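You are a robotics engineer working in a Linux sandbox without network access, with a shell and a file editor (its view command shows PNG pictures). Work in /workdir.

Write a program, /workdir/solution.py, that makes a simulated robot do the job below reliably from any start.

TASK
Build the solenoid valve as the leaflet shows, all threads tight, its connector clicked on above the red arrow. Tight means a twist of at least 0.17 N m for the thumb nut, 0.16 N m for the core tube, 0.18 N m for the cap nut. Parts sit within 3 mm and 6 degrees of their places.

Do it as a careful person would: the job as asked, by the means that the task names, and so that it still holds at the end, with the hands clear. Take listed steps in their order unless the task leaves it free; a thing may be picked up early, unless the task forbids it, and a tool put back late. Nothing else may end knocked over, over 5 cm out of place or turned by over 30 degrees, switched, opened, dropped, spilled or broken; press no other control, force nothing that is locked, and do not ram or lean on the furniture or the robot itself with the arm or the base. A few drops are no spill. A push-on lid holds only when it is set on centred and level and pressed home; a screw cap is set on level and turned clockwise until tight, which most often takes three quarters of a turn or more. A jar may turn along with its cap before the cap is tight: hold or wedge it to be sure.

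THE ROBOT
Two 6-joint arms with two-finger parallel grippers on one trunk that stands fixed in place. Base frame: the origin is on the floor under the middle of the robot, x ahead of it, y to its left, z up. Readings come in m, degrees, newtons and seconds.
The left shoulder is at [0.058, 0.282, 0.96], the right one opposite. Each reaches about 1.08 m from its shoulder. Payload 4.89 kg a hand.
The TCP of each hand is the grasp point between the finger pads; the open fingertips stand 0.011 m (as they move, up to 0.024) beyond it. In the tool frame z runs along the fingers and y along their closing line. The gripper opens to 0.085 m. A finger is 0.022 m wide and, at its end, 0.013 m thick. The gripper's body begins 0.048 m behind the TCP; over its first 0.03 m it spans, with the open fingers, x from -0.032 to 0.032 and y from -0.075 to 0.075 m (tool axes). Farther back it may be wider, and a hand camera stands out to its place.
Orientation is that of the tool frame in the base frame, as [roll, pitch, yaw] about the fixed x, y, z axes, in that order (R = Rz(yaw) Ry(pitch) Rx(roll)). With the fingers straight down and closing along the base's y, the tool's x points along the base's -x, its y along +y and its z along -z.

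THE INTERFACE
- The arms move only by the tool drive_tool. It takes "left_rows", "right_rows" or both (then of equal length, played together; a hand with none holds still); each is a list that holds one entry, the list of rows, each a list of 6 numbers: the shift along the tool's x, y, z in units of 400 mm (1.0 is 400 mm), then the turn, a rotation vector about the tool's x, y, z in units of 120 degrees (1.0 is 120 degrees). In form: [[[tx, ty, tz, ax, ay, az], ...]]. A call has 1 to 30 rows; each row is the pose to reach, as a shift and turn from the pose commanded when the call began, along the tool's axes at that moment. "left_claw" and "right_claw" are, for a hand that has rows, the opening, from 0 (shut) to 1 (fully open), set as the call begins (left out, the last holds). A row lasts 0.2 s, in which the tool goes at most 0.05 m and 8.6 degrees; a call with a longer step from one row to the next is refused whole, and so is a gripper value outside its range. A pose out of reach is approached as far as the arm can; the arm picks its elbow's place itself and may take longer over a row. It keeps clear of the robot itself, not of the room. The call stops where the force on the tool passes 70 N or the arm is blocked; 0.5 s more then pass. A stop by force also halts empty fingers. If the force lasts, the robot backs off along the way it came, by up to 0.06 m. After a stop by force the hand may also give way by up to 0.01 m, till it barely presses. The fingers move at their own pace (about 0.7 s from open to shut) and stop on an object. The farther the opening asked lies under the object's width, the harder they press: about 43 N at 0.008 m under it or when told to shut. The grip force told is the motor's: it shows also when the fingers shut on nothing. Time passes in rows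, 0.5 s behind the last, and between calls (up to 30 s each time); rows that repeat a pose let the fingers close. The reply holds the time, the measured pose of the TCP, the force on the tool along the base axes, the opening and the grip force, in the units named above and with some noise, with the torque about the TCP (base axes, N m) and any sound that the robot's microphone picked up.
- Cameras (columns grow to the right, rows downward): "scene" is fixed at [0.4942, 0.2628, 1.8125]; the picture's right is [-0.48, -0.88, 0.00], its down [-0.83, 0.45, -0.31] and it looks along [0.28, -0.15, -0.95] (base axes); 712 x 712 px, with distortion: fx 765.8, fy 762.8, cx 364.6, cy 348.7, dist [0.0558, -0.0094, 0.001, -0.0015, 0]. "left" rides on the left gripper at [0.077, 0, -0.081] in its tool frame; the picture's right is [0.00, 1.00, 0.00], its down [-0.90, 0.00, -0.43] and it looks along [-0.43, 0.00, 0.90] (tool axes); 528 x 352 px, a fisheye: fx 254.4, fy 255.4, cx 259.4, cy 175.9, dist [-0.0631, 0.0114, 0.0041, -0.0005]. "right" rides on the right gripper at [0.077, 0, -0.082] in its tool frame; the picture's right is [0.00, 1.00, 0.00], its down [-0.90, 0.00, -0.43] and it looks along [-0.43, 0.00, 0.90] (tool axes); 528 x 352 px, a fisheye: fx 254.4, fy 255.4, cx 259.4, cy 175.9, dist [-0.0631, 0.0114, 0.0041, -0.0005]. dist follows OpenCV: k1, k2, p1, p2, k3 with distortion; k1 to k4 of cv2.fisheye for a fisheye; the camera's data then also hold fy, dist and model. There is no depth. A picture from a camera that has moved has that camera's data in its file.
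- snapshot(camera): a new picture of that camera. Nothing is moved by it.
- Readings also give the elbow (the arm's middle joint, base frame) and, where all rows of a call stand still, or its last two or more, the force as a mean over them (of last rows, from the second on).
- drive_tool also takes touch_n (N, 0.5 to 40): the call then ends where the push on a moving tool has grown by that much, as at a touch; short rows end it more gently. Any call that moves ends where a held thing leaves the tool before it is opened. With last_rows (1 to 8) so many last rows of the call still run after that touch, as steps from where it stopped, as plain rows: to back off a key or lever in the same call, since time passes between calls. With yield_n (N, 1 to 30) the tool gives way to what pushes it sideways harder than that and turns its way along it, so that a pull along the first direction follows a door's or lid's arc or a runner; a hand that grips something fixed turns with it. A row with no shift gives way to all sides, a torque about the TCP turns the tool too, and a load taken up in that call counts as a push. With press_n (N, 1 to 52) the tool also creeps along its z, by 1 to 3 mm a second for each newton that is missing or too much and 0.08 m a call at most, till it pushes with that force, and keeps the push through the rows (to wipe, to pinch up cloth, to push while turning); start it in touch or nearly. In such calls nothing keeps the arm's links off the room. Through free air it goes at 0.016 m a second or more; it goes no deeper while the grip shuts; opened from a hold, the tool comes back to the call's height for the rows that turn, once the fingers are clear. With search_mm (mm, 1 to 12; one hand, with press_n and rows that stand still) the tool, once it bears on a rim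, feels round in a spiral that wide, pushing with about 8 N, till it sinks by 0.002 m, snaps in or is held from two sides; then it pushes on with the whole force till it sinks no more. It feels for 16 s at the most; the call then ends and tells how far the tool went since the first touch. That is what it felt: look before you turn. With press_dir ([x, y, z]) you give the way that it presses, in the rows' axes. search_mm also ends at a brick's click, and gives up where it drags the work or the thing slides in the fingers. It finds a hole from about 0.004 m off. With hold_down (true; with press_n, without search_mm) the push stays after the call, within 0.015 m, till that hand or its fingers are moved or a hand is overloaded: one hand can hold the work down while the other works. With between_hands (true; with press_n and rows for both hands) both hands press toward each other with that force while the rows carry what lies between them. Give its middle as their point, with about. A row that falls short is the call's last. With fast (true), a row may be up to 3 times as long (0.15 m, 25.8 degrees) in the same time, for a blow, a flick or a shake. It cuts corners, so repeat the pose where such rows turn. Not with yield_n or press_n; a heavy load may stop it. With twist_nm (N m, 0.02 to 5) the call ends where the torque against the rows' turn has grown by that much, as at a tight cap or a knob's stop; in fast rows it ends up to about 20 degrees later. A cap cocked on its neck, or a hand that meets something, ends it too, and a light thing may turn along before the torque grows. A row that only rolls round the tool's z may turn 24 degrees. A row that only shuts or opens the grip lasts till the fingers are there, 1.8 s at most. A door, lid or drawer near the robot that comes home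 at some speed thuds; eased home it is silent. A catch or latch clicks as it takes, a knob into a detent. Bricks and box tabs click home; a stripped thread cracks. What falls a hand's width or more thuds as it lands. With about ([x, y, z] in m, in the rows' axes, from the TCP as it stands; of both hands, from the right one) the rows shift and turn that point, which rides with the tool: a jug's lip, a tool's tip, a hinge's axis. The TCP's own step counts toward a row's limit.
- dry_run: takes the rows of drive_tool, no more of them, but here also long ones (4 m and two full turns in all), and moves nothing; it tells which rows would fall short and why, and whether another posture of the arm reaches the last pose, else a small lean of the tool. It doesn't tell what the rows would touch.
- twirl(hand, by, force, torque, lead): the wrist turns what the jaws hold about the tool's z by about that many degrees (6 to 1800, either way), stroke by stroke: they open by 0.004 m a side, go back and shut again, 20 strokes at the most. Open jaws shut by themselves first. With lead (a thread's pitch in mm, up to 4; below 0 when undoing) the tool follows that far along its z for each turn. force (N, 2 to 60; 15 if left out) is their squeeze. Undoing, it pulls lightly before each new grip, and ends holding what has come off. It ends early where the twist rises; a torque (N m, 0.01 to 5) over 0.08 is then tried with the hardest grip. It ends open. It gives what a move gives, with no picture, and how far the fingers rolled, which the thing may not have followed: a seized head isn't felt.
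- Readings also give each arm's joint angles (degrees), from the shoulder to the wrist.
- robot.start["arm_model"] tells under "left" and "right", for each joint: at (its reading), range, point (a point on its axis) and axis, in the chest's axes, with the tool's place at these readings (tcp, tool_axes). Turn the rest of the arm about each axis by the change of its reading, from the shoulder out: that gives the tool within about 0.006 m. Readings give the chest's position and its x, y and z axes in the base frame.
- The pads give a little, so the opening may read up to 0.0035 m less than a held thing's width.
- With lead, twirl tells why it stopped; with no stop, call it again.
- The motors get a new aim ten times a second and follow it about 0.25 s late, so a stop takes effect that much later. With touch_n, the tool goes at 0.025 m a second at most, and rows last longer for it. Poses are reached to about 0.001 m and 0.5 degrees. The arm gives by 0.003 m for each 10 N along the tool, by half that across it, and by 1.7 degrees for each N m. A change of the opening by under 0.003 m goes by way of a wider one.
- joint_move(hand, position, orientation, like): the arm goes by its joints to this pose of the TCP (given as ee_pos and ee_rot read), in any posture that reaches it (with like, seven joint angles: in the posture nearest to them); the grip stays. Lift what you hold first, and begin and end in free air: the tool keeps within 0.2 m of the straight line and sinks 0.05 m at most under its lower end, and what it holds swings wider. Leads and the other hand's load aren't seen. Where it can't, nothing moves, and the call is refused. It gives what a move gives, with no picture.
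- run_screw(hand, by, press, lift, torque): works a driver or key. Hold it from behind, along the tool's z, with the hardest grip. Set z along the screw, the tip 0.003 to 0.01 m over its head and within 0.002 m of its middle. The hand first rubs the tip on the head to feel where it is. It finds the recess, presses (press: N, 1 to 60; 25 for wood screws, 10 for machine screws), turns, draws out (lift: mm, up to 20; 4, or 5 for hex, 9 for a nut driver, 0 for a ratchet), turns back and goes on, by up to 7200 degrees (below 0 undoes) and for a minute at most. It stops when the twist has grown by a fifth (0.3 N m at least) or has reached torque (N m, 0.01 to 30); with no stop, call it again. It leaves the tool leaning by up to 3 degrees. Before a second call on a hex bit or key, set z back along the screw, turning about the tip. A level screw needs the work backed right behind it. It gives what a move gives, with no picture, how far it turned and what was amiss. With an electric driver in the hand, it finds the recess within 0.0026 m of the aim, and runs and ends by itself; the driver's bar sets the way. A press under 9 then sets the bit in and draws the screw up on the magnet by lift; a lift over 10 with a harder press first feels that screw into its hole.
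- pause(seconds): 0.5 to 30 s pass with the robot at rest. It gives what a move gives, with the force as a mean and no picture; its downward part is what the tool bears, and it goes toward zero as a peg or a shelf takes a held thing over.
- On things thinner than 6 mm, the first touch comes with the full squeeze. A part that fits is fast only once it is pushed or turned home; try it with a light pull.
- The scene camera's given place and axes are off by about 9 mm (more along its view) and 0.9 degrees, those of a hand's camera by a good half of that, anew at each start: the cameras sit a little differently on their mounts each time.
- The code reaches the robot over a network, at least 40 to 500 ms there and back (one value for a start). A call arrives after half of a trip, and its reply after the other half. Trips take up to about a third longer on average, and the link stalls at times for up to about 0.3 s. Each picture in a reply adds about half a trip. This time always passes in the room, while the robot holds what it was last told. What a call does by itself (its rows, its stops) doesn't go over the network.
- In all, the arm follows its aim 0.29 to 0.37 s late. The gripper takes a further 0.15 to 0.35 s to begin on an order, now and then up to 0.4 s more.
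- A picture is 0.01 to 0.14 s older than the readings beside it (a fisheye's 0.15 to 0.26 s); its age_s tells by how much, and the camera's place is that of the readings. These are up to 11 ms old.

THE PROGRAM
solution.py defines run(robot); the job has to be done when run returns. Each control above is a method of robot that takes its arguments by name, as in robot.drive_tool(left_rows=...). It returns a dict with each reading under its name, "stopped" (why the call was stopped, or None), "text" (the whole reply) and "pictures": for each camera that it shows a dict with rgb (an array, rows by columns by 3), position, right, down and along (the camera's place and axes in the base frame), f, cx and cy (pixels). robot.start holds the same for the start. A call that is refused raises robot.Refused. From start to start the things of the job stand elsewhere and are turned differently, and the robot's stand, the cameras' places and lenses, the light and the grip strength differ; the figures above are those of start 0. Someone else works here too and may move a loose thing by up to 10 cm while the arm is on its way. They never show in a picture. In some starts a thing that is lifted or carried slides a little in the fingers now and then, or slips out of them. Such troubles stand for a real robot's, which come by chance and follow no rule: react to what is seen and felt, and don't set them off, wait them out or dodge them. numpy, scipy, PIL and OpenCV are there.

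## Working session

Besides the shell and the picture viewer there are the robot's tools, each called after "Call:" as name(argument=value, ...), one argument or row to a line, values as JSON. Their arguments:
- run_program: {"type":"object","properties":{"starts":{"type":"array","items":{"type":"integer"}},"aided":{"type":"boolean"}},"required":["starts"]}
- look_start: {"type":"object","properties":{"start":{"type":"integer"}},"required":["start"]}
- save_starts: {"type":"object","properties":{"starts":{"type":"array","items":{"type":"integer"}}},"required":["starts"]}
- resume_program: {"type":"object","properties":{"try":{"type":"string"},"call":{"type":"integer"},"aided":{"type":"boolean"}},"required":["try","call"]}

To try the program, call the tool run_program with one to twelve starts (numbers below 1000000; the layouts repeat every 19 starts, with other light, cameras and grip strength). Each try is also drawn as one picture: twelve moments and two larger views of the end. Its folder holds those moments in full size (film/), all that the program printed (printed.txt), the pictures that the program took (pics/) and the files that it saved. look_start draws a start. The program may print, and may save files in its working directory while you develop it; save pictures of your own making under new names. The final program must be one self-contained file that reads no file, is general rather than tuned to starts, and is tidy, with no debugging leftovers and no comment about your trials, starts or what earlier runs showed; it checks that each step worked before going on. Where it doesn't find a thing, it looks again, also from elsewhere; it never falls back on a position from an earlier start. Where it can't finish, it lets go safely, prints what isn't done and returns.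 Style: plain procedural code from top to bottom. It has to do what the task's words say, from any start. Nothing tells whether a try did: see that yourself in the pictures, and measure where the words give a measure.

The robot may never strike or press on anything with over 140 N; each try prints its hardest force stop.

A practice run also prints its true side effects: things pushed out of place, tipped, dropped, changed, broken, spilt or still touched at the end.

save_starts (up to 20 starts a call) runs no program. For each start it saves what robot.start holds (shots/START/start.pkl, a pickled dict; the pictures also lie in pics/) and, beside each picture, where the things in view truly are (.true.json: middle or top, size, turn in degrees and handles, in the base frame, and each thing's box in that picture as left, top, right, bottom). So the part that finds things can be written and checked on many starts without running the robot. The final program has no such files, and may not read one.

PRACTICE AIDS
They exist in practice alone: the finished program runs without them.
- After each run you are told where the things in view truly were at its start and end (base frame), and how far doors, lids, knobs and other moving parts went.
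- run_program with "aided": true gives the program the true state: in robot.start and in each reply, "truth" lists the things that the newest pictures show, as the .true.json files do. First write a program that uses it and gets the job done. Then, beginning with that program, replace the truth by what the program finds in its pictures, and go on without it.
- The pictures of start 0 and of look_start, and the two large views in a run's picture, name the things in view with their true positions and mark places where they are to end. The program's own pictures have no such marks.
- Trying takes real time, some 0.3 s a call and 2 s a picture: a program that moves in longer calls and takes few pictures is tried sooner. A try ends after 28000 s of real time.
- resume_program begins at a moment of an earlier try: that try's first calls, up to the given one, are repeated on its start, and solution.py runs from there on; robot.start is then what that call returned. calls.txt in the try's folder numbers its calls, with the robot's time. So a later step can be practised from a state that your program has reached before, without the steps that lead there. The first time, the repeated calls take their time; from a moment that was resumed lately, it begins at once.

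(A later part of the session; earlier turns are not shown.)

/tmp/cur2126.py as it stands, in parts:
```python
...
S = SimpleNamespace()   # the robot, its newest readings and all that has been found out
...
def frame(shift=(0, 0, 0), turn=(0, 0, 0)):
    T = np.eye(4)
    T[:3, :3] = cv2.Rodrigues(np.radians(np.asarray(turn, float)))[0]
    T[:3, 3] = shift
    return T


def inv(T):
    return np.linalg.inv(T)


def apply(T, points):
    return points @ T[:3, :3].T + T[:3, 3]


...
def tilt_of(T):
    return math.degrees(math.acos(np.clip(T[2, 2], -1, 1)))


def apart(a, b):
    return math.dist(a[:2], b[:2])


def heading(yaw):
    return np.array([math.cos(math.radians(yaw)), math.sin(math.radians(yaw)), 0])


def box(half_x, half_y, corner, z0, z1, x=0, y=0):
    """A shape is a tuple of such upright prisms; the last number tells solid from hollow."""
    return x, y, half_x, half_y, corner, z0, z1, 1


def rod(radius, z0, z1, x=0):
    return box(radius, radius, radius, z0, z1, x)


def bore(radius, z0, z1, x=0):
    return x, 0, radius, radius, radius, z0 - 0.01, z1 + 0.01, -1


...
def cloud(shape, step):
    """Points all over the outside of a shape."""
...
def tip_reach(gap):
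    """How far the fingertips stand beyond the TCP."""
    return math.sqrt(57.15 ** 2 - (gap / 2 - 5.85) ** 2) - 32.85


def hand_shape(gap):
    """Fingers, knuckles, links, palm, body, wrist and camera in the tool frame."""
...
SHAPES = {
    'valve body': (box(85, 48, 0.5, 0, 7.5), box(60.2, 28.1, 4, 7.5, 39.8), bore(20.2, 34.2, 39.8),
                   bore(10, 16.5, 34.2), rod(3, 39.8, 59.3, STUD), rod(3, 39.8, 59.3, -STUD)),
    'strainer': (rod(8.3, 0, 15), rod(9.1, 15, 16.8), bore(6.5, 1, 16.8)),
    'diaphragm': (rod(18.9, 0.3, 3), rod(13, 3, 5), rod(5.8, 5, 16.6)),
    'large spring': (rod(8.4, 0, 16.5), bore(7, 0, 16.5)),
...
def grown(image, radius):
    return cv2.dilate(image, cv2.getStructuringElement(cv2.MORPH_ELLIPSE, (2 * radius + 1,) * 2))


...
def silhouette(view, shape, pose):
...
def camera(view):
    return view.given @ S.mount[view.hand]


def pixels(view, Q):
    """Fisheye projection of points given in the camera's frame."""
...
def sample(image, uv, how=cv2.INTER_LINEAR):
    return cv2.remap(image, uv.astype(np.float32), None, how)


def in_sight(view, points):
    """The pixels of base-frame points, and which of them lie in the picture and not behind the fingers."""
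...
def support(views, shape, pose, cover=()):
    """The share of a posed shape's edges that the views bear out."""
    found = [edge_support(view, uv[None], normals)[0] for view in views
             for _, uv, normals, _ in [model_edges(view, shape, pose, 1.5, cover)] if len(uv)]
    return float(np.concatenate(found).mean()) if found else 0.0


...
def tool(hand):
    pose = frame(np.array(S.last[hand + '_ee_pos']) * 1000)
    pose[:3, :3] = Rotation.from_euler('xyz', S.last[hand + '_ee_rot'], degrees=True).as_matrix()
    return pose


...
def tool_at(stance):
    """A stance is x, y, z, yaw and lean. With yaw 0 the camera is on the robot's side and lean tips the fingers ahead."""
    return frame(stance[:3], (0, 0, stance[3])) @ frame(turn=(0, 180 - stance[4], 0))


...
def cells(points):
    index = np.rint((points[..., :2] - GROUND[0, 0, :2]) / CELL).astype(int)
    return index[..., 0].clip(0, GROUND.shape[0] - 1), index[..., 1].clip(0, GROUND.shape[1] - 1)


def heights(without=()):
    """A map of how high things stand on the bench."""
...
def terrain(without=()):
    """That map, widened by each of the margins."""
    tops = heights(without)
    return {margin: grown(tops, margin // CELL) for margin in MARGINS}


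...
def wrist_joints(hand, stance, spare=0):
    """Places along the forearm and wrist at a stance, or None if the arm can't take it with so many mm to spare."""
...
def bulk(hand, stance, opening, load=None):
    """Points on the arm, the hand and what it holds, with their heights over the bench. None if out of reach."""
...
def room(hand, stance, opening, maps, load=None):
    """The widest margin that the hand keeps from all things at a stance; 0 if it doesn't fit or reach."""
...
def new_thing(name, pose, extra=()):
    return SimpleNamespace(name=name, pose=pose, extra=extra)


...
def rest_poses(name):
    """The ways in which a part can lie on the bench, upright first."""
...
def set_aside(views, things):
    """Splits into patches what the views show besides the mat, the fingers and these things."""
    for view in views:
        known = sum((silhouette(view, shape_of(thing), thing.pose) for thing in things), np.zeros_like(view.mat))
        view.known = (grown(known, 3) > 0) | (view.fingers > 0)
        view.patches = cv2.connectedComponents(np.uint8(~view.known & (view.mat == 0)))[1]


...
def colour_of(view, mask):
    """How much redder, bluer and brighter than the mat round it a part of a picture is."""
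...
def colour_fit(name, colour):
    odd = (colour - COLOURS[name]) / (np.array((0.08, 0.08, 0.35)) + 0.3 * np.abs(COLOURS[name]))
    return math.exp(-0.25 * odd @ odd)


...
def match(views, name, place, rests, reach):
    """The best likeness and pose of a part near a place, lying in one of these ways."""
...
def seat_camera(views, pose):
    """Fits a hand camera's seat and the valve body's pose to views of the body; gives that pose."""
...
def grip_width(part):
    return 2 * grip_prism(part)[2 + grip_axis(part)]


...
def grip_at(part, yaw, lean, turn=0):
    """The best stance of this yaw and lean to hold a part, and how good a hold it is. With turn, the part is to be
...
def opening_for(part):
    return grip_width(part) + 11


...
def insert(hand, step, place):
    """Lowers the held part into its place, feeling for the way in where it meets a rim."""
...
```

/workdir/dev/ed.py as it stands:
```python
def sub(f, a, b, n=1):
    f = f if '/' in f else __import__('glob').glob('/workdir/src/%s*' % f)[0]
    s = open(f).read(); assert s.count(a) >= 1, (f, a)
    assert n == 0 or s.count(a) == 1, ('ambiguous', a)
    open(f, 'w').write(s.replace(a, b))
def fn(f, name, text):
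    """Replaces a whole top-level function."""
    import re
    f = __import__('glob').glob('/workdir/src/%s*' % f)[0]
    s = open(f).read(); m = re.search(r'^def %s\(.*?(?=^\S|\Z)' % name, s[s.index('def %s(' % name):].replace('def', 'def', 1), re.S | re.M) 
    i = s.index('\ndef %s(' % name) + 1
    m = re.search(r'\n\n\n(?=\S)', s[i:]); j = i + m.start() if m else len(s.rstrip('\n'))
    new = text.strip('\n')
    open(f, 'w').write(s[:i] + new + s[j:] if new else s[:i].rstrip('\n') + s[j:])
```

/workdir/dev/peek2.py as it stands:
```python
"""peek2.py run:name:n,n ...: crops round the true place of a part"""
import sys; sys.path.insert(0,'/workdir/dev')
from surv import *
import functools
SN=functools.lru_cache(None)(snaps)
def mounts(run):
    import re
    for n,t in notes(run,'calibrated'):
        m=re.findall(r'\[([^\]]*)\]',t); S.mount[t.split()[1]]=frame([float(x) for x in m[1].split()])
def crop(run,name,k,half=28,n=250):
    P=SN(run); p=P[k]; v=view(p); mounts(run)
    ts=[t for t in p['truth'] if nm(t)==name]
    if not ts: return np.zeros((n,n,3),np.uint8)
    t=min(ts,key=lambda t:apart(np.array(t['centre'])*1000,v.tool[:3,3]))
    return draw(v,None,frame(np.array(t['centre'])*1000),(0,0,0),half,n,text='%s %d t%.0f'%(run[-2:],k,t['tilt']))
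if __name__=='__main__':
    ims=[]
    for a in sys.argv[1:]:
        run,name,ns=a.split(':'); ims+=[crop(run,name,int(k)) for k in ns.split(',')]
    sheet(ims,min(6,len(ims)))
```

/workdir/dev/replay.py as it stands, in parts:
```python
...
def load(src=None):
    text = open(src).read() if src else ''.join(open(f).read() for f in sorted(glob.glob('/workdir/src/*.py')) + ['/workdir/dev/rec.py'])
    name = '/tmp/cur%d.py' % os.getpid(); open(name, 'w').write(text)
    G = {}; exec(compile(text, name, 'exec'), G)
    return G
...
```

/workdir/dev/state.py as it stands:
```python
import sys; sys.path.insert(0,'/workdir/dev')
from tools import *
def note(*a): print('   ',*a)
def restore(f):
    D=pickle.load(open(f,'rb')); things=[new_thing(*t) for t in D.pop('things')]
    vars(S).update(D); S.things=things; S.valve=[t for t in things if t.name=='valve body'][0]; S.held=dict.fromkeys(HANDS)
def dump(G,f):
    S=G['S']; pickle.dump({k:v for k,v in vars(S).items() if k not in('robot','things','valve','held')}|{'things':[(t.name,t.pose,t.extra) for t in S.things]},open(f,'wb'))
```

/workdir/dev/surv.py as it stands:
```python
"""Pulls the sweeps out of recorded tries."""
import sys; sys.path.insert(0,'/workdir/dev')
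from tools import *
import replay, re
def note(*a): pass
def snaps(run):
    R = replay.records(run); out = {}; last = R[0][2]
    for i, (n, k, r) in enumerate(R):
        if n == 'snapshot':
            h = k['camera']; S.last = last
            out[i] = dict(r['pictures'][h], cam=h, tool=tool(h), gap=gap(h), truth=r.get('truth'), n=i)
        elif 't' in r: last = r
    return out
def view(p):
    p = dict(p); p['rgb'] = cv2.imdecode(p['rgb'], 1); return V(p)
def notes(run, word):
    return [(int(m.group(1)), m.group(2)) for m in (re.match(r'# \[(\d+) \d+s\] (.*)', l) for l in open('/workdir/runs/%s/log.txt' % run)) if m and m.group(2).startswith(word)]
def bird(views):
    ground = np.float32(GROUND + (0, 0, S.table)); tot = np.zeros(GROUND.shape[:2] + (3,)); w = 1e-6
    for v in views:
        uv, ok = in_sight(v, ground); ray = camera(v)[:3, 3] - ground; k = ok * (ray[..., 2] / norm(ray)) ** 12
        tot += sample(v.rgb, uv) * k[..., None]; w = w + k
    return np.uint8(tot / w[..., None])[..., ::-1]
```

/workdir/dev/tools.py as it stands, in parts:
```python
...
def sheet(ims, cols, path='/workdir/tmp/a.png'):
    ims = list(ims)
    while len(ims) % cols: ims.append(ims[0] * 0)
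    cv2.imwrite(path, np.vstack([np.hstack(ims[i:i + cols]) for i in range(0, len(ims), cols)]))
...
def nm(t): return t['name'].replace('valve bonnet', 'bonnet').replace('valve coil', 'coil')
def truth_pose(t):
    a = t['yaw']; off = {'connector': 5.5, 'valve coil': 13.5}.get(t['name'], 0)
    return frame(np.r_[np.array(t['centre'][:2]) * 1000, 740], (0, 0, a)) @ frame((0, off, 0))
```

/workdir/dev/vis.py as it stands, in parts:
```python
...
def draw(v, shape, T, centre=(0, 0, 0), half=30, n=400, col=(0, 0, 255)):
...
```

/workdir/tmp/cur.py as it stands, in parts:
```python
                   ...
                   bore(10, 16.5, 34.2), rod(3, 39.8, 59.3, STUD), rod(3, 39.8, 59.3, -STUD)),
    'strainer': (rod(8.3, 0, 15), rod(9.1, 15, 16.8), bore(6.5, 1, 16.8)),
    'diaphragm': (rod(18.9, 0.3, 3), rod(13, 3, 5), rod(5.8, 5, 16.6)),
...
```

```bash
cd /workdir; export OMP_NUM_THREADS=1; cat > tmp/t.py <<'E'
import sys; sys.path.insert(0,'/workdir/dev')
from peek2 import *
run='018_start30'; P=SN(run); mounts(run)
print([(k,round(p['gap'])) for k,p in P.items() if 60<k<420 and p['gap']<60])
ims=[]
for k in (118,324):
    v=view(P[k])
    # rectified view of the plane x=13 of the tool frame
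    y,z=np.meshgrid(np.arange(-90,90,.25),np.arange(30,-100,-.25))
    pts=np.dstack([np.full(y.shape,13.),y,z]); uv=pixels(v,apply(inv(camera(v))@v.tool,pts))
    im=sample(v.rgb,uv,cv2.INTER_CUBIC).clip(0,255); im=(255*(im/255)**.5).astype(np.uint8)[...,::-1].copy()
    for x,yy,hx,hy,c,z0,z1,s in hand_shape(v.gap)[:-2]:
        cv2.rectangle(im,(int((yy-hy+90)*4),int((30-z0)*4)),(int((yy+hy+90)*4),int((30-z1)*4)),(0,0,255),1)
    ims.append(im)
sheet(ims,2)
E
python3 tmp/t.py
```

```text
[(73, 52), (77, 18), (79, 18), (100, 48), (113, 47), (118, 12), (120, 12), (137, 53), (180, 53), (223, 54), (236, 53), (250, 53), (254, 16), (257, 16), (278, 35), (280, 35), (307, 60), (324, 24), (326, 24), (368, 24), (370, 24), (415, 49)]
```

View /workdir/tmp/a.png

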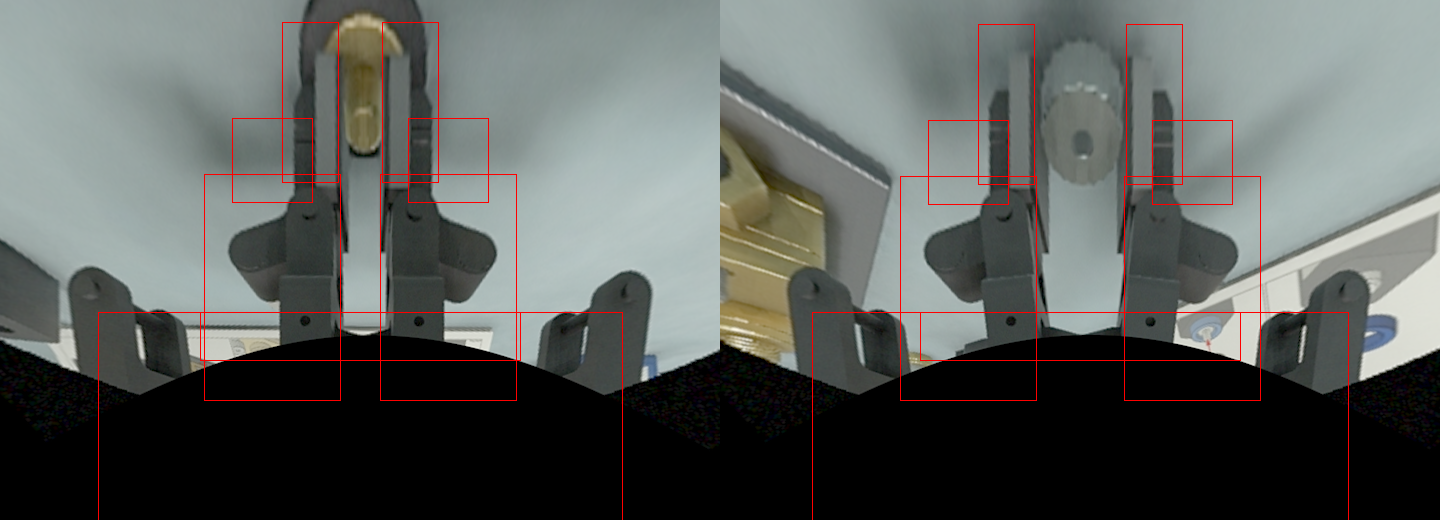

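```bash
cd /workdir; export OMP_NUM_THREADS=1; cp -r src tmp/src_018; python3 - <<'E'
import sys; sys.path.insert(0,'dev')
from ed import *
fn('a','hand_shape','''
def hand_shape(gap):
    """Fingers, knuckles, inner and outer links, palm, body, wrist and camera in the tool frame."""
    half, tip = round(gap) / 2, tip_reach(round(gap))
    jaws = [prism for side in (-1, 1) for prism in (box(11.5, 7, 1, tip - 42, tip, 0, side * (half + 6.5)),
                                                    box(14, 13, 1, tip - 62, tip - 40, 0, side * (half + 16)),
                                                    box(20, 9, 1, -70, tip - 40, 0, side * (half + 7)),
                                                    box(14, 11, 1, -70, -33, 0, side * 64))]
    return (*jaws, box(22, 40, 5, -60, -48), box(33, 64 + half / 4, 20, -100, -48), rod(46, -300, -62),
            box(35, 24, 5, -125, -60, 67))
''')
E
cat > tmp/t.py <<'E'
import sys; sys.path.insert(0,'/workdir/dev')
from peek2 import *
run='018_start30'; P=SN(run); mounts(run)
ims=[]
for k in (118,324,278,137,135,415):
    v=view(P[k]); im=(255*(v.rgb/255)**.6).astype(np.uint8)[...,::-1].copy()
    cv2.drawContours(im,cv2.findContours(v.fingers,cv2.RETR_LIST,cv2.CHAIN_APPROX_NONE)[0],-1,(0,0,255),1); ims.append(im[100:])
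sheet(ims,2)
E
python3 tmp/t.py
```

```text
(no output)
```

View /workdir/tmp/a.png

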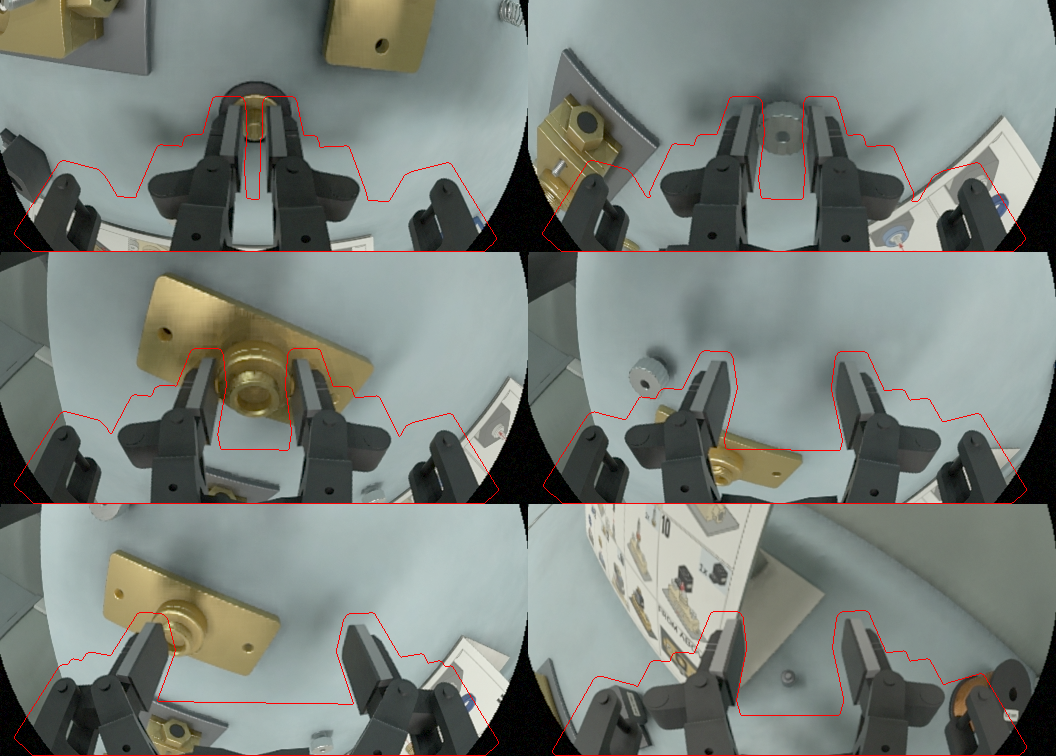

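```bash
cd /workdir; export OMP_NUM_THREADS=1; cat > tmp/t.py <<'E'
import sys; sys.path.insert(0,'/workdir/dev')
from state import *
restore('/workdir/tmp/s30.pkl')
part=[t for t in S.things if t.name=='plunger'][0]
maps=terrain([part])
for op in (11,7):
 for back,up in ((0,0),(5,0),(0,10),(5,10)):
  print('opening',op,'back',back,'up',up)
  for lean in (-66,-60,-54,-48,-42):
    row=''
    for yaw in range(-160,-119,2):
        st,w=grip_at(part,yaw,lean); st=st+np.r_[back*heading(yaw)+(0,0,up),0,0]
        if wrist_joints('right',st) is None: row+=' '
        else:
            r=room('right',st,grip_width(part)+op,maps); row+={0:'.',2:'2',4:'4',8:'8',12:'C',20:'K'}[r]
    print('%4d'%lean,row,'%.1f'%w)
E
python3 tmp/t.py; grep -h 'fell short\|short of' runs/01[5-8]*/log.txt | cut -c1-200 | head
```

```text
opening 11 back 0 up 0
 -66 ............          8.9
 -60 ..............        8.9
 -54 ..............        9.0
 -48 .............         8.9
 -42 ..........            8.9
opening 11 back 5 up 0
 -66 .............         8.9
 -60 .......22222224       8.9
 -54 .......2.22.222       9.0
 -48 .........22222        8.9
 -42 ...........           8.9
opening 11 back 0 up 10
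 -66 .............         8.9
 -60 ..............        8.9
 -54 ..............        9.0
 -48 .............         8.9
 -42 ..........            8.9
opening 11 back 5 up 10
 -66 .............4        8.9
 -60 .....2.22222244       8.9
 -54 .......2.22.222       9.0
 -48 .........22222        8.9
 -42 ............          8.9
opening 7 back 0 up 0
 -66 ............          8.9
 -60 ........222222        8.9
 -54 ...........222        9.0
 -48 ............2         8.9
 -42 ..........            8.9
opening 7 back 5 up 0
 -66 .............         8.9
 -60 .....2224244444       8.9
 -54 ......222242244       9.0
 -48 ........224222        8.9
 -42 ...........           8.9
opening 7 back 0 up 10
 -66 .............         8.9
 -60 ......22222222        8.9
 -54 ...........222        9.0
 -48 ............2         8.9
 -42 ..........            8.9
opening 7 back 5 up 10
 -66 .............4        8.9
 -60 .....2224244444       8.9
 -54 ......222242244       9.0
 -48 .......2224222        8.9
 -42 ............          8.9
# [390 1306s] TROUBLE core tube the right hand fell short of its aim 
# [13 31s] TROUBLE strainer the left hand fell short of its aim 
# [11 23s] TROUBLE strainer the left hand fell short of its aim 
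# [31 67s] TROUBLE strainer the left hand fell short of its aim 
# [56 118s] TROUBLE strainer the right hand fell short of its aim 
# [611 2770s] TROUBLE connector the left hand fell short of its aim 
# [107 329s] NOTOPPLE connector the right hand fell short of its aim 
# [70 189s] NOTOPPLE core tube the right hand fell short of its aim 
```

```bash
cd /workdir; export OMP_NUM_THREADS=1; cat > tmp/t.py <<'E'
import sys; sys.path.insert(0,'/workdir/dev')
from state import *
from surv import snaps, view
restore('/workdir/tmp/s30.pkl'); P=snaps('018_start30')
part=[t for t in S.things if t.name=='plunger'][0]
y,x=np.meshgrid(np.arange(-170,-330,-.4),np.arange(1170,960,-.4)); pts=np.dstack([x,y,np.full(x.shape,740.)])
h=heights([part])[cells(pts)]; ims=[]
st=grip_at(part,-140,-57)[0]; B=bulk('right',st,opening_for(part)); maps=terrain([part]); bad=B[maps[2][cells(B)]>B[:,2]+.5]; print(bad, apply(inv(tool_at(st)),bad+(0,0,740)))
for k in (208,412,415):
    v=view(P[k]); im=(255*(sample(v.rgb,in_sight(v,pts)[0])/255)**.6).astype(np.uint8)[...,::-1].copy()
    cv2.drawContours(im,cv2.findContours(np.uint8(h>0),cv2.RETR_LIST,cv2.CHAIN_APPROX_NONE)[0],-1,(0,0,255),1)
    for p in B[B[:,2]<110]: cv2.circle(im,(int((-170-p[1])/.4),int((1170-p[0])/.4)),1,(255,0,0),-1)
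    ims.append(im)
sheet(ims,3)
E
python3 tmp/t.py
```

```text
[[1090.97 -225.85   29.8 ]] [[ 11.5  -25.03  23.91]]
```

View /workdir/tmp/a.png

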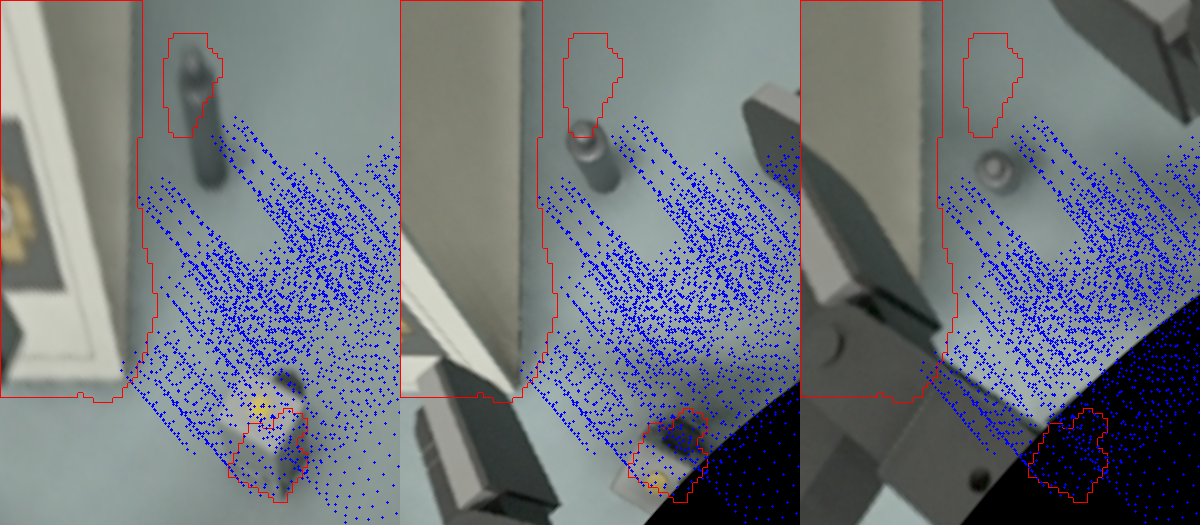

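```bash
cd /workdir; export OMP_NUM_THREADS=1; cat > dev/mkex.py <<'E'
"""Caches the close looks of these tries in tmp/ex/."""
import sys; sys.path.insert(0,'/workdir/dev')
from surv import *
os.makedirs('/workdir/tmp/ex', exist_ok=True)
for run in sys.argv[1:]:
    P=snaps(run); wall=float(notes(run,'wall')[-1][1].split()[1])-55; S.wall=wall; S.table=740; level={}
    cal=notes(run,'calibrated')
    for n,t in cal:
        h=t.split()[1]; m=re.findall(r'\[([^\]]*)\]',t); p=[float(x) for x in m[0].split()]; yaw=float(t.split(']')[1].split()[0])
        S.mount[h]=np.eye(4); level[h]=seat_camera([view(P[k]) for k in sorted(k for k in P if k<=n)[-8:]],frame(p,(0,0,yaw)))[2,3]
    last=0
    for n,t in notes(run,'examined'):
        name=re.match(r'examined ([a-z ]+) ',t).group(1); ks=sorted(k for k in P if k<=n)
        if n not in P: continue
        truth=[]
        for k in ks[::-1][:40]:
            for t in P[k]['truth']:
                if nm(t) in SHAPES and not any(u['name']==t['name'] and (t['name']!='thumb nut' or math.dist(u['centre'],t['centre'])<0.02) for u in truth): truth.append(t)
        pickle.dump(dict(run=run,name=name,pics=[P[k] for k in ks[-2:]],mount=dict(S.mount),level=level,wall=wall,truth=truth),open('/workdir/tmp/ex/%s_%04d.pkl'%(run,n),'wb'))
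E
(python3 dev/mkex.py 018_start20 018_start29 018_start30 018_start35 018_start36 &  python3 dev/mkex.py 018_start38 018_start42 018_start44 018_start45 016_start27 016_start29 ; wait); ls tmp/ex | wc -l
cat > dev/ex.py <<'E'
import sys; sys.path.insert(0,'/workdir/dev')
from surv import *
def open_ex(f):
    D=pickle.load(open(f,'rb')); S.mount=D['mount']; S.wall=D['wall']; S.table=740; S.doubted=[]; S.level=D['level']
    views=[view(p) for p in D['pics']]; tcp=views[1].tool[:3,3]
    mine=[t for t in D['truth'] if nm(t)==D['name']]
    if not mine: return None
    t=min(mine,key=lambda t:apart(np.array(t['centre'])*1000,tcp))
    if apart(np.array(t['centre'])*1000,tcp)>45: return None
    others=[new_thing(nm(u),frame((0,0,u['foot_top_z'][0]*1000-740))@truth_pose(u)) for u in D['truth'] if u is not t and u['tilt']<10]
    S.valve=new_thing('valve body',np.eye(4)); set_aside(views,others)
    return D['name'],views,np.r_[np.array(t['centre'][:2])*1000,S.level[views[0].hand]],t
def parts(views,name,shape,pose):
    fills,colours=[],[]
    for view in views:
        mask = np.uint8(silhouette(view, shape, pose) > view.known); labels = view.patches[mask > 0]
        if labels.any():
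            left, top, width, height = cv2.boundingRect(mask)
            crop = np.s_[max(top - 20, 0):top + height + 20, max(left - 20, 0):left + width + 20]
            beyond = np.isin(view.patches[crop], labels[labels > 0]) > grown(mask[crop], 3)
            fills.append((labels > 0).sum() / (len(labels) + beyond.sum())); colours.append(colour_of(view, mask))
    return 'sup %s fill %s col %.2f'%(np.array([support([v],shape,pose) for v in views]),np.array(fills),colour_fit(name,np.mean(colours,0)) if colours else 0)
E
cat > tmp/t.py <<'E'
import sys; sys.path.insert(0,'/workdir/dev')
from ex import *
for f in sys.argv[1:]:
    r=open_ex(f)
    if not r: continue
    name,views,place,t=r
    res=[match(views,name,place,[rest],12) for rest in rest_poses(name)]
    best=int(np.argmax([s for s,_ in res])); right=int(np.argmin([abs(tilt_of(r)-t['tilt']) for r in rest_poses(name)]))
    sc=[s for s,_ in res]; other=max([s for i,s in enumerate(sc) if abs(tilt_of(rest_poses(name)[i])-tilt_of(rest_poses(name)[right]))>20] or [0])
    if t['tilt']>5 or other>0.7*sc[right] or sc[right]<0.25: print(f[-16:-4],name,t['tilt'],' '.join('%d:%.2f'%(tilt_of(r),s) for r,s in zip(rest_poses(name),sc)),parts(views,name,SHAPES[name],res[right][1]) if res[right][1] is not None else '',flush=True)
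E
ls tmp/ex/*.pkl | xargs -P2 -n 80 python3 tmp/t.py | sort -k2,3
```

```text
148
start20_0400 cap nut 0 0:0.36 180:0.36 90:0.25 sup [0.61 0.51] fill [0.87 0.79] col 0.78
start20_0412 cap nut 0 0:0.43 180:0.43 90:0.26 sup [0.57 0.44] fill [0.97 0.92] col 0.91
start29_0483 cap nut 0 0:0.42 180:0.35 90:0.15 sup [0.49 0.54] fill [0.87 0.86] col 0.92
start36_0807 cap nut 0 0:0.46 180:0.45 90:0.20 sup [0.56 0.5 ] fill [0.96 0.91] col 0.93
start36_0821 cap nut 0 0:0.43 180:0.42 90:0.26 sup [0.59 0.45] fill [0.99 0.9 ] col 0.87
start42_0369 cap nut 90 0:0.21 180:0.24 90:0.31 sup [0.43 0.49] fill [0.83 0.86] col 0.95
start42_0390 cap nut 180 0:0.18 180:0.35 90:0.09 sup [0.85 0.57] fill [0.87 0.69] col 0.75
start42_0402 cap nut 90 0:0.14 180:0.15 90:0.26 sup [0.64 0.61] fill [0.75 0.73] col 0.65
start42_0414 cap nut 180 0:0.25 180:0.44 90:0.12 sup [0.75 0.73] fill [0.91 0.83] col 0.81
start42_0427 cap nut 90 0:0.15 180:0.18 90:0.38 sup [0.52 0.5 ] fill [0.98 0.91] col 0.92
start42_0479 cap nut 180 0:0.14 180:0.34 90:0.11 sup [0.74 0.74] fill [0.91 0.88] col 0.60
start42_0490 cap nut 90 0:0.17 180:0.17 90:0.34 sup [0.51 0.42] fill [0.98 0.93] col 0.90
start20_0336 coil 0 0:0.74 180:0.52 90:0.20 131:0.15 90:0.22 90:0.18 sup [0.74 0.77] fill [0.97 1.  ] col 1.00
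start20_0460 connector 0 0:0.23 90:0.10 143:0.12 52:0.18 90:0.11 90:0.09 sup [0.46 0.49] fill [0.49 0.54] col 0.94
start29_0531 connector 0 0:0.39 90:0.13 143:0.18 52:0.29 90:0.14 90:0.14 sup [0.53 0.61] fill [0.66 0.96] col 0.86
start36_0878 connector 0 0:0.36 90:0.11 143:0.18 52:0.26 90:0.13 90:0.13 sup [0.48 0.5 ] fill [0.66 0.95] col 0.91
start38_0299 core tube 99 0:0.02 98:0.42 sup [0.59 0.64] fill [0.84 0.86] col 0.95
start30_0180 large spring 0 0:0.12 90:0.14 sup [0.58 0.27] fill [0.83 0.47] col 0.94
start30_0223 large spring 0 0:0.13 90:0.19 sup [0.7  0.24] fill [0.81 0.45] col 0.94
start30_0236 large spring 90 0:0.25 90:0.34 sup [0.44 0.43] fill [0.89 0.99] col 0.98
start36_0135 large spring 0 0:0.22 90:0.16 sup [0.28 0.23] fill [0.91 0.83] col 0.98
start38_0321 large spring 90 0:0.27 90:0.40 sup [0.57 0.54] fill [0.77 0.95] col 0.99
start44_0200 large spring 90 0:0.12 90:0.30 sup [0.37 0.55] fill [0.65 0.95] col 0.98
start38_0142 plunger 90 0:0.16 90:0.54 sup [0.75 0.85] fill [0.75 0.85] col 0.99
start38_0197 plunger 90 0:0.09 90:0.49 sup [0.84 0.79] fill [0.75 0.76] col 0.92
start38_0232 plunger 90 0:0.12 90:0.52 sup [0.86 0.77] fill [0.81 0.79] col 0.93
start45_0211 plunger 90 0:0.17 90:0.58 sup [0.82 0.83] fill [0.91 0.8 ] col 0.96
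start29_0313 small spring 0 0:0.19 90:0.09 sup [0.13 0.47] fill [0.68 0.65] col 0.94
start36_0559 small spring 0 0:0.17 90:0.06 sup [0.13 0.28] fill [0.87 0.88] col 0.97
start42_0257 small spring 180 0:0.32 90:0.21 sup [0.37 0.44] fill [0.94 0.34] col 0.97
start45_0199 small spring 0 0:0.25 90:0.18 sup [0.66 0.3 ] fill [0.75 0.4 ] col 0.95
start27_0072 strainer 0 0:0.61 180:0.45 86:0.26 sup [0.82 0.77] fill [1.   0.66] col 0.93
start30_0073 strainer 0 0:0.54 180:0.40 86:0.28 sup [0.82 0.46] fill [0.99 0.77] col 0.96
start35_0082 strainer 0 0:0.45 180:0.22 86:0.32 sup [0.56 0.61] fill [0.97 0.62] col 0.96
start42_0239 strainer 180 0:0.57 180:0.38 86:0.29 sup [0.78 0.52] fill [0.67 0.75] col 1.00
start42_0218 strainer 90 0:0.10 180:0.22 86:0.29 sup [0.47 0.46] fill [0.85 0.84] col 0.86
start45_0165 strainer 90 0:0.09 180:0.17 86:0.36 sup [0.67 0.35] fill [0.95 0.8 ] col 0.97
start20_0166 thumb nut 0 0:0.23 180:0.09 60:0.14 90:0.07 sup [0.38 0.43] fill [0.39 0.8 ] col 0.95
start27_0227 thumb nut 0 0:0.20 180:0.09 60:0.07 90:0.06 sup [0.57 0.67] fill [0.43 0.3 ] col 0.89
start30_0318 thumb nut 0 0:0.22 180:0.12 60:0.11 90:0.07 sup [0.49 0.32] fill [0.82 0.39] col 0.88
start35_0163 thumb nut 0 0:0.22 180:0.08 60:0.07 90:0.07 sup [0.47 0.67] fill [0.41 0.4 ] col 0.97
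start36_0373 thumb nut 180 0:0.39 180:0.34 60:0.18 90:0.13 sup [0.8  0.36] fill [0.85 0.66] col 0.98
start36_0471 thumb nut 180 0:0.14 180:0.26 60:0.17 90:0.20 sup [0.53 0.54] fill [0.94 0.9 ] col 0.63
start36_0483 thumb nut 180 0:0.06 180:0.06 60:0.10 90:0.10 sup [0.2  0.21] fill [0.74 0.72] col 0.47
start38_0268 thumb nut 61 0:0.15 180:0.06 60:0.24 90:0.10 sup [0.42 0.4 ] fill [0.88 0.73] col 0.84
start42_0268 thumb nut 0 0:0.19 180:0.08 60:0.08 90:0.05 sup [0.94 0.4 ] fill [0.59 0.14] col 0.83
start44_0223 thumb nut 61 0:0.17 180:0.09 60:0.21 90:0.11 sup [0.42 0.28] fill [0.8 0.9] col 0.79
```

```bash
cd /workdir; export OMP_NUM_THREADS=1; cat >> dev/ex.py <<'E'
def show(v,shape,pose,text,half=30,n=185):
    c=cloud(shape,3).mean(0); a=draw(v,shape,pose,c,half,n,text=text); plain=draw(v,None,pose,c,half,n)
    w=SimpleNamespace(**vars(v)); w.rgb=np.float32(np.dstack([v.known*160,(v.patches>0)*200,v.mat*120]))
    return [plain,a,draw(w,shape,pose,c,half,n)]
E
cat > tmp/t.py <<'E'
import sys; sys.path.insert(0,'/workdir/dev')
from ex import *
ims=[]
for k in sys.argv[1:]:
    f=glob.glob('/workdir/tmp/ex/*%s.pkl'%k)[0]
    name,views,place,t=open_ex(f)
    s,pose=match(views,name,place,[r for r in rest_poses(name) if abs(tilt_of(r)-t['tilt'])<20],12)
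    for v in views: ims+=show(v,SHAPES[name],pose,k+' %.2f'%s)
sheet(ims,6)
E
python3 tmp/t.py 42_0268 35_0163 20_0460 29_0313 36_0559 30_0223 36_0373
```

```text
(no output)
```

View /workdir/tmp/a.png

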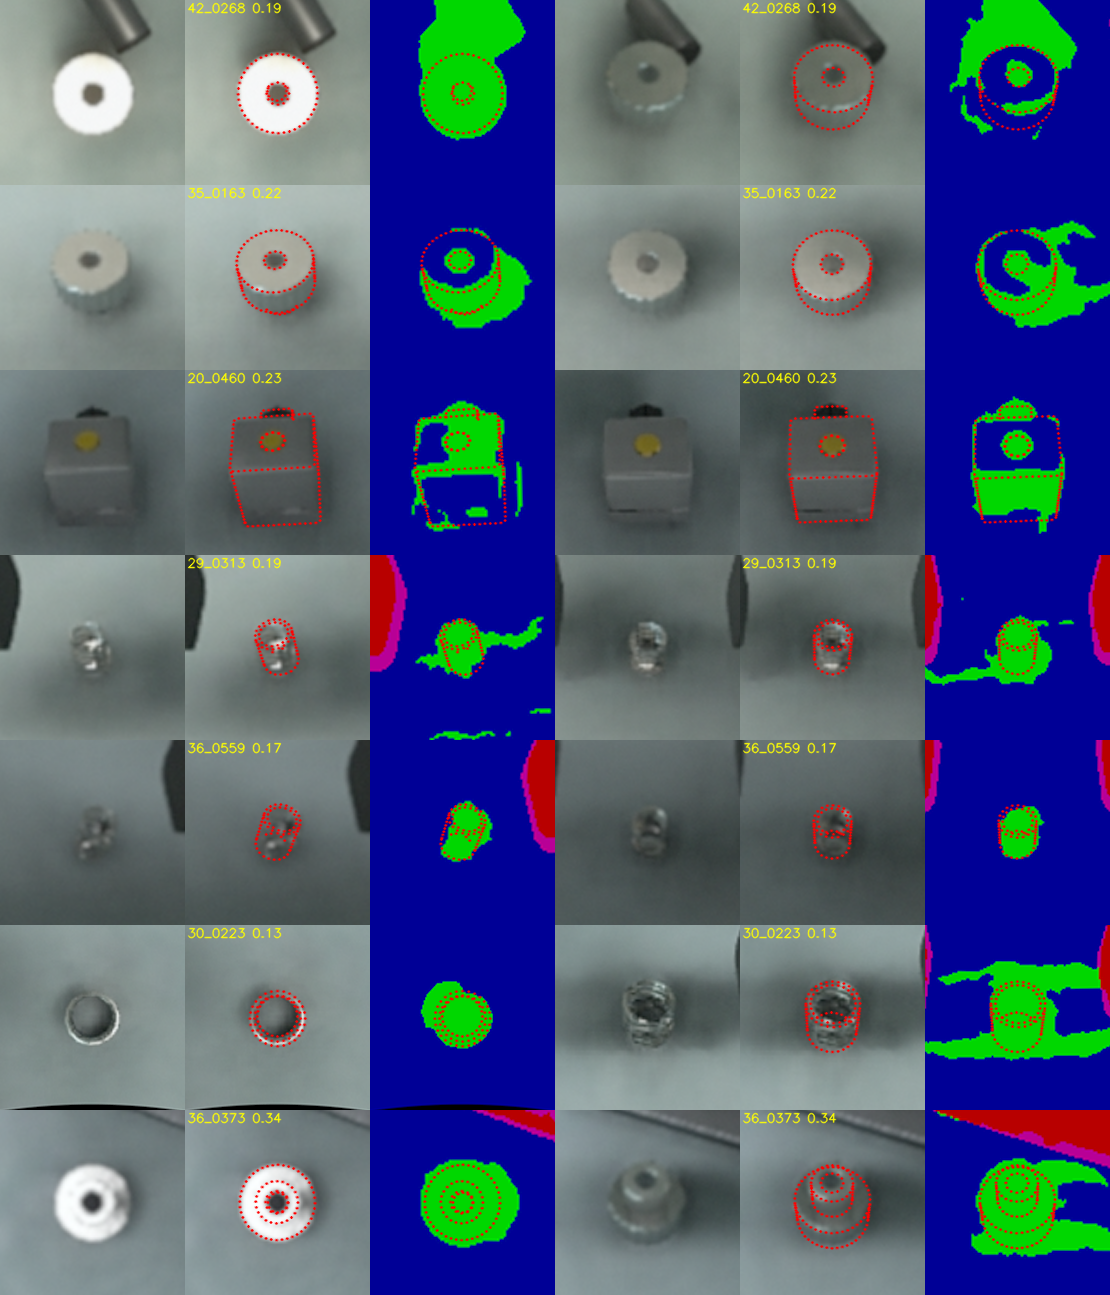

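```bash
cd /workdir; export OMP_NUM_THREADS=1; python3 - <<'E'
import sys; sys.path.insert(0,'dev')
from ed import *
sub('a',"'strainer': (rod(8.3, 0, 15), rod(9.1, 15, 16.8), bore(6.5, 1, 16.8)),","'strainer': (rod(8.3, 1.8, 15), rod(9.1, 0, 1.8), rod(9.1, 15, 16.8), bore(6.5, 0, 16.8)),")
E
cat > tmp/t.py <<'E'
import sys; sys.path.insert(0,'/workdir/dev')
from ex import *
ims=[]
for k in sys.argv[1:]:
    f=glob.glob('/workdir/tmp/ex/*%s.pkl'%k)[0]
    name,views,place,t=open_ex(f)
    s,pose=match(views,name,place,[r for r in rest_poses(name) if abs(tilt_of(r)-t['tilt'])<20],12)
    print(k,t)
    for v in views: ims+=show(v,SHAPES[name],pose,k+' %.2f'%s,16,220)[:2]
sheet(ims,4)
E
python3 tmp/t.py 27_0072 30_0073 42_0239 45_0165 42_0218; grep -h 'held strainer' runs/01[68]*/log.txt | cut -c1-120 | head -20
```

```text
27_0072 {'name': 'strainer', 'centre': [1.01, 0.152, 0.748], 'size': [0.018, 0.018, 0.017], 'yaw': -160.0, 'tilt': 0, 'foot_top_z': [0.74, 0.757]}
30_0073 {'name': 'strainer', 'centre': [0.69, -0.092, 0.748], 'size': [0.018, 0.018, 0.017], 'yaw': -147.0, 'tilt': 0, 'foot_top_z': [0.74, 0.757]}
42_0239 {'name': 'strainer', 'centre': [0.721, 0.379, 0.748], 'size': [0.018, 0.018, 0.017], 'yaw': -115.0, 'tilt': 180, 'foot_top_z': [0.74, 0.757]}
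45_0165 {'name': 'strainer', 'centre': [0.782, 0.176, 0.749], 'size': [0.018, 0.018, 0.017], 'yaw': -28.0, 'tilt': 90, 'foot_top_z': [0.738, 0.76]}
42_0218 {'name': 'strainer', 'centre': [0.707, 0.342, 0.749], 'size': [0.018, 0.018, 0.017], 'yaw': -41.0, 'tilt': 90, 'foot_top_z': [0.738, 0.76]}
# [76 180s] held strainer [-1.1   0.   34.25] 18.0 23.9 
# [76 179s] held strainer [ 0.48  0.   34.98] 18.0 39.2 
# [75 245s] held strainer [-15.39   0.    34.1 ] 17.7 29.9 
# [85 277s] held strainer [ 0.06  0.   35.02] 17.6 26.7 
# [98 275s] held strainer [ 0.45  0.   33.51] 17.0 20.5 
# [113 400s] held strainer [ 0.03  0.   34.15] 17.2 27.2 
# [76 202s] held strainer [-0.6   0.   34.68] 17.8 23.9 
# [99 278s] held strainer [-0.44  0.   35.03] 17.1 19.8 
# [76 204s] held strainer [ 0.68  0.   35.15] 18.2 38.5 
# [74 200s] held strainer [12.3   0.   34.42] 18.0 22.1 
# [85 228s] held strainer [-0.09  0.   34.67] 17.9 26.5 
# [92 249s] held strainer [ 1.21  0.   34.85] 17.2 33.5 
# [72 195s] held strainer [-16.54   0.    33.23] 17.4 40.5 
# [222 608s] held strainer [-9.12  0.   26.25] 17.5 43.1 
# [242 653s] held strainer [-0.78  0.   36.06] 17.4 43.3 
# [84 218s] held strainer [-18.21   0.    32.64] 18.1 33.7 
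# [170 423s] held strainer [-12.66   0.    18.56] 17.6 31.4 
# [192 471s] held strainer [ 0.17  0.   35.2 ] 17.6 30.5 
```

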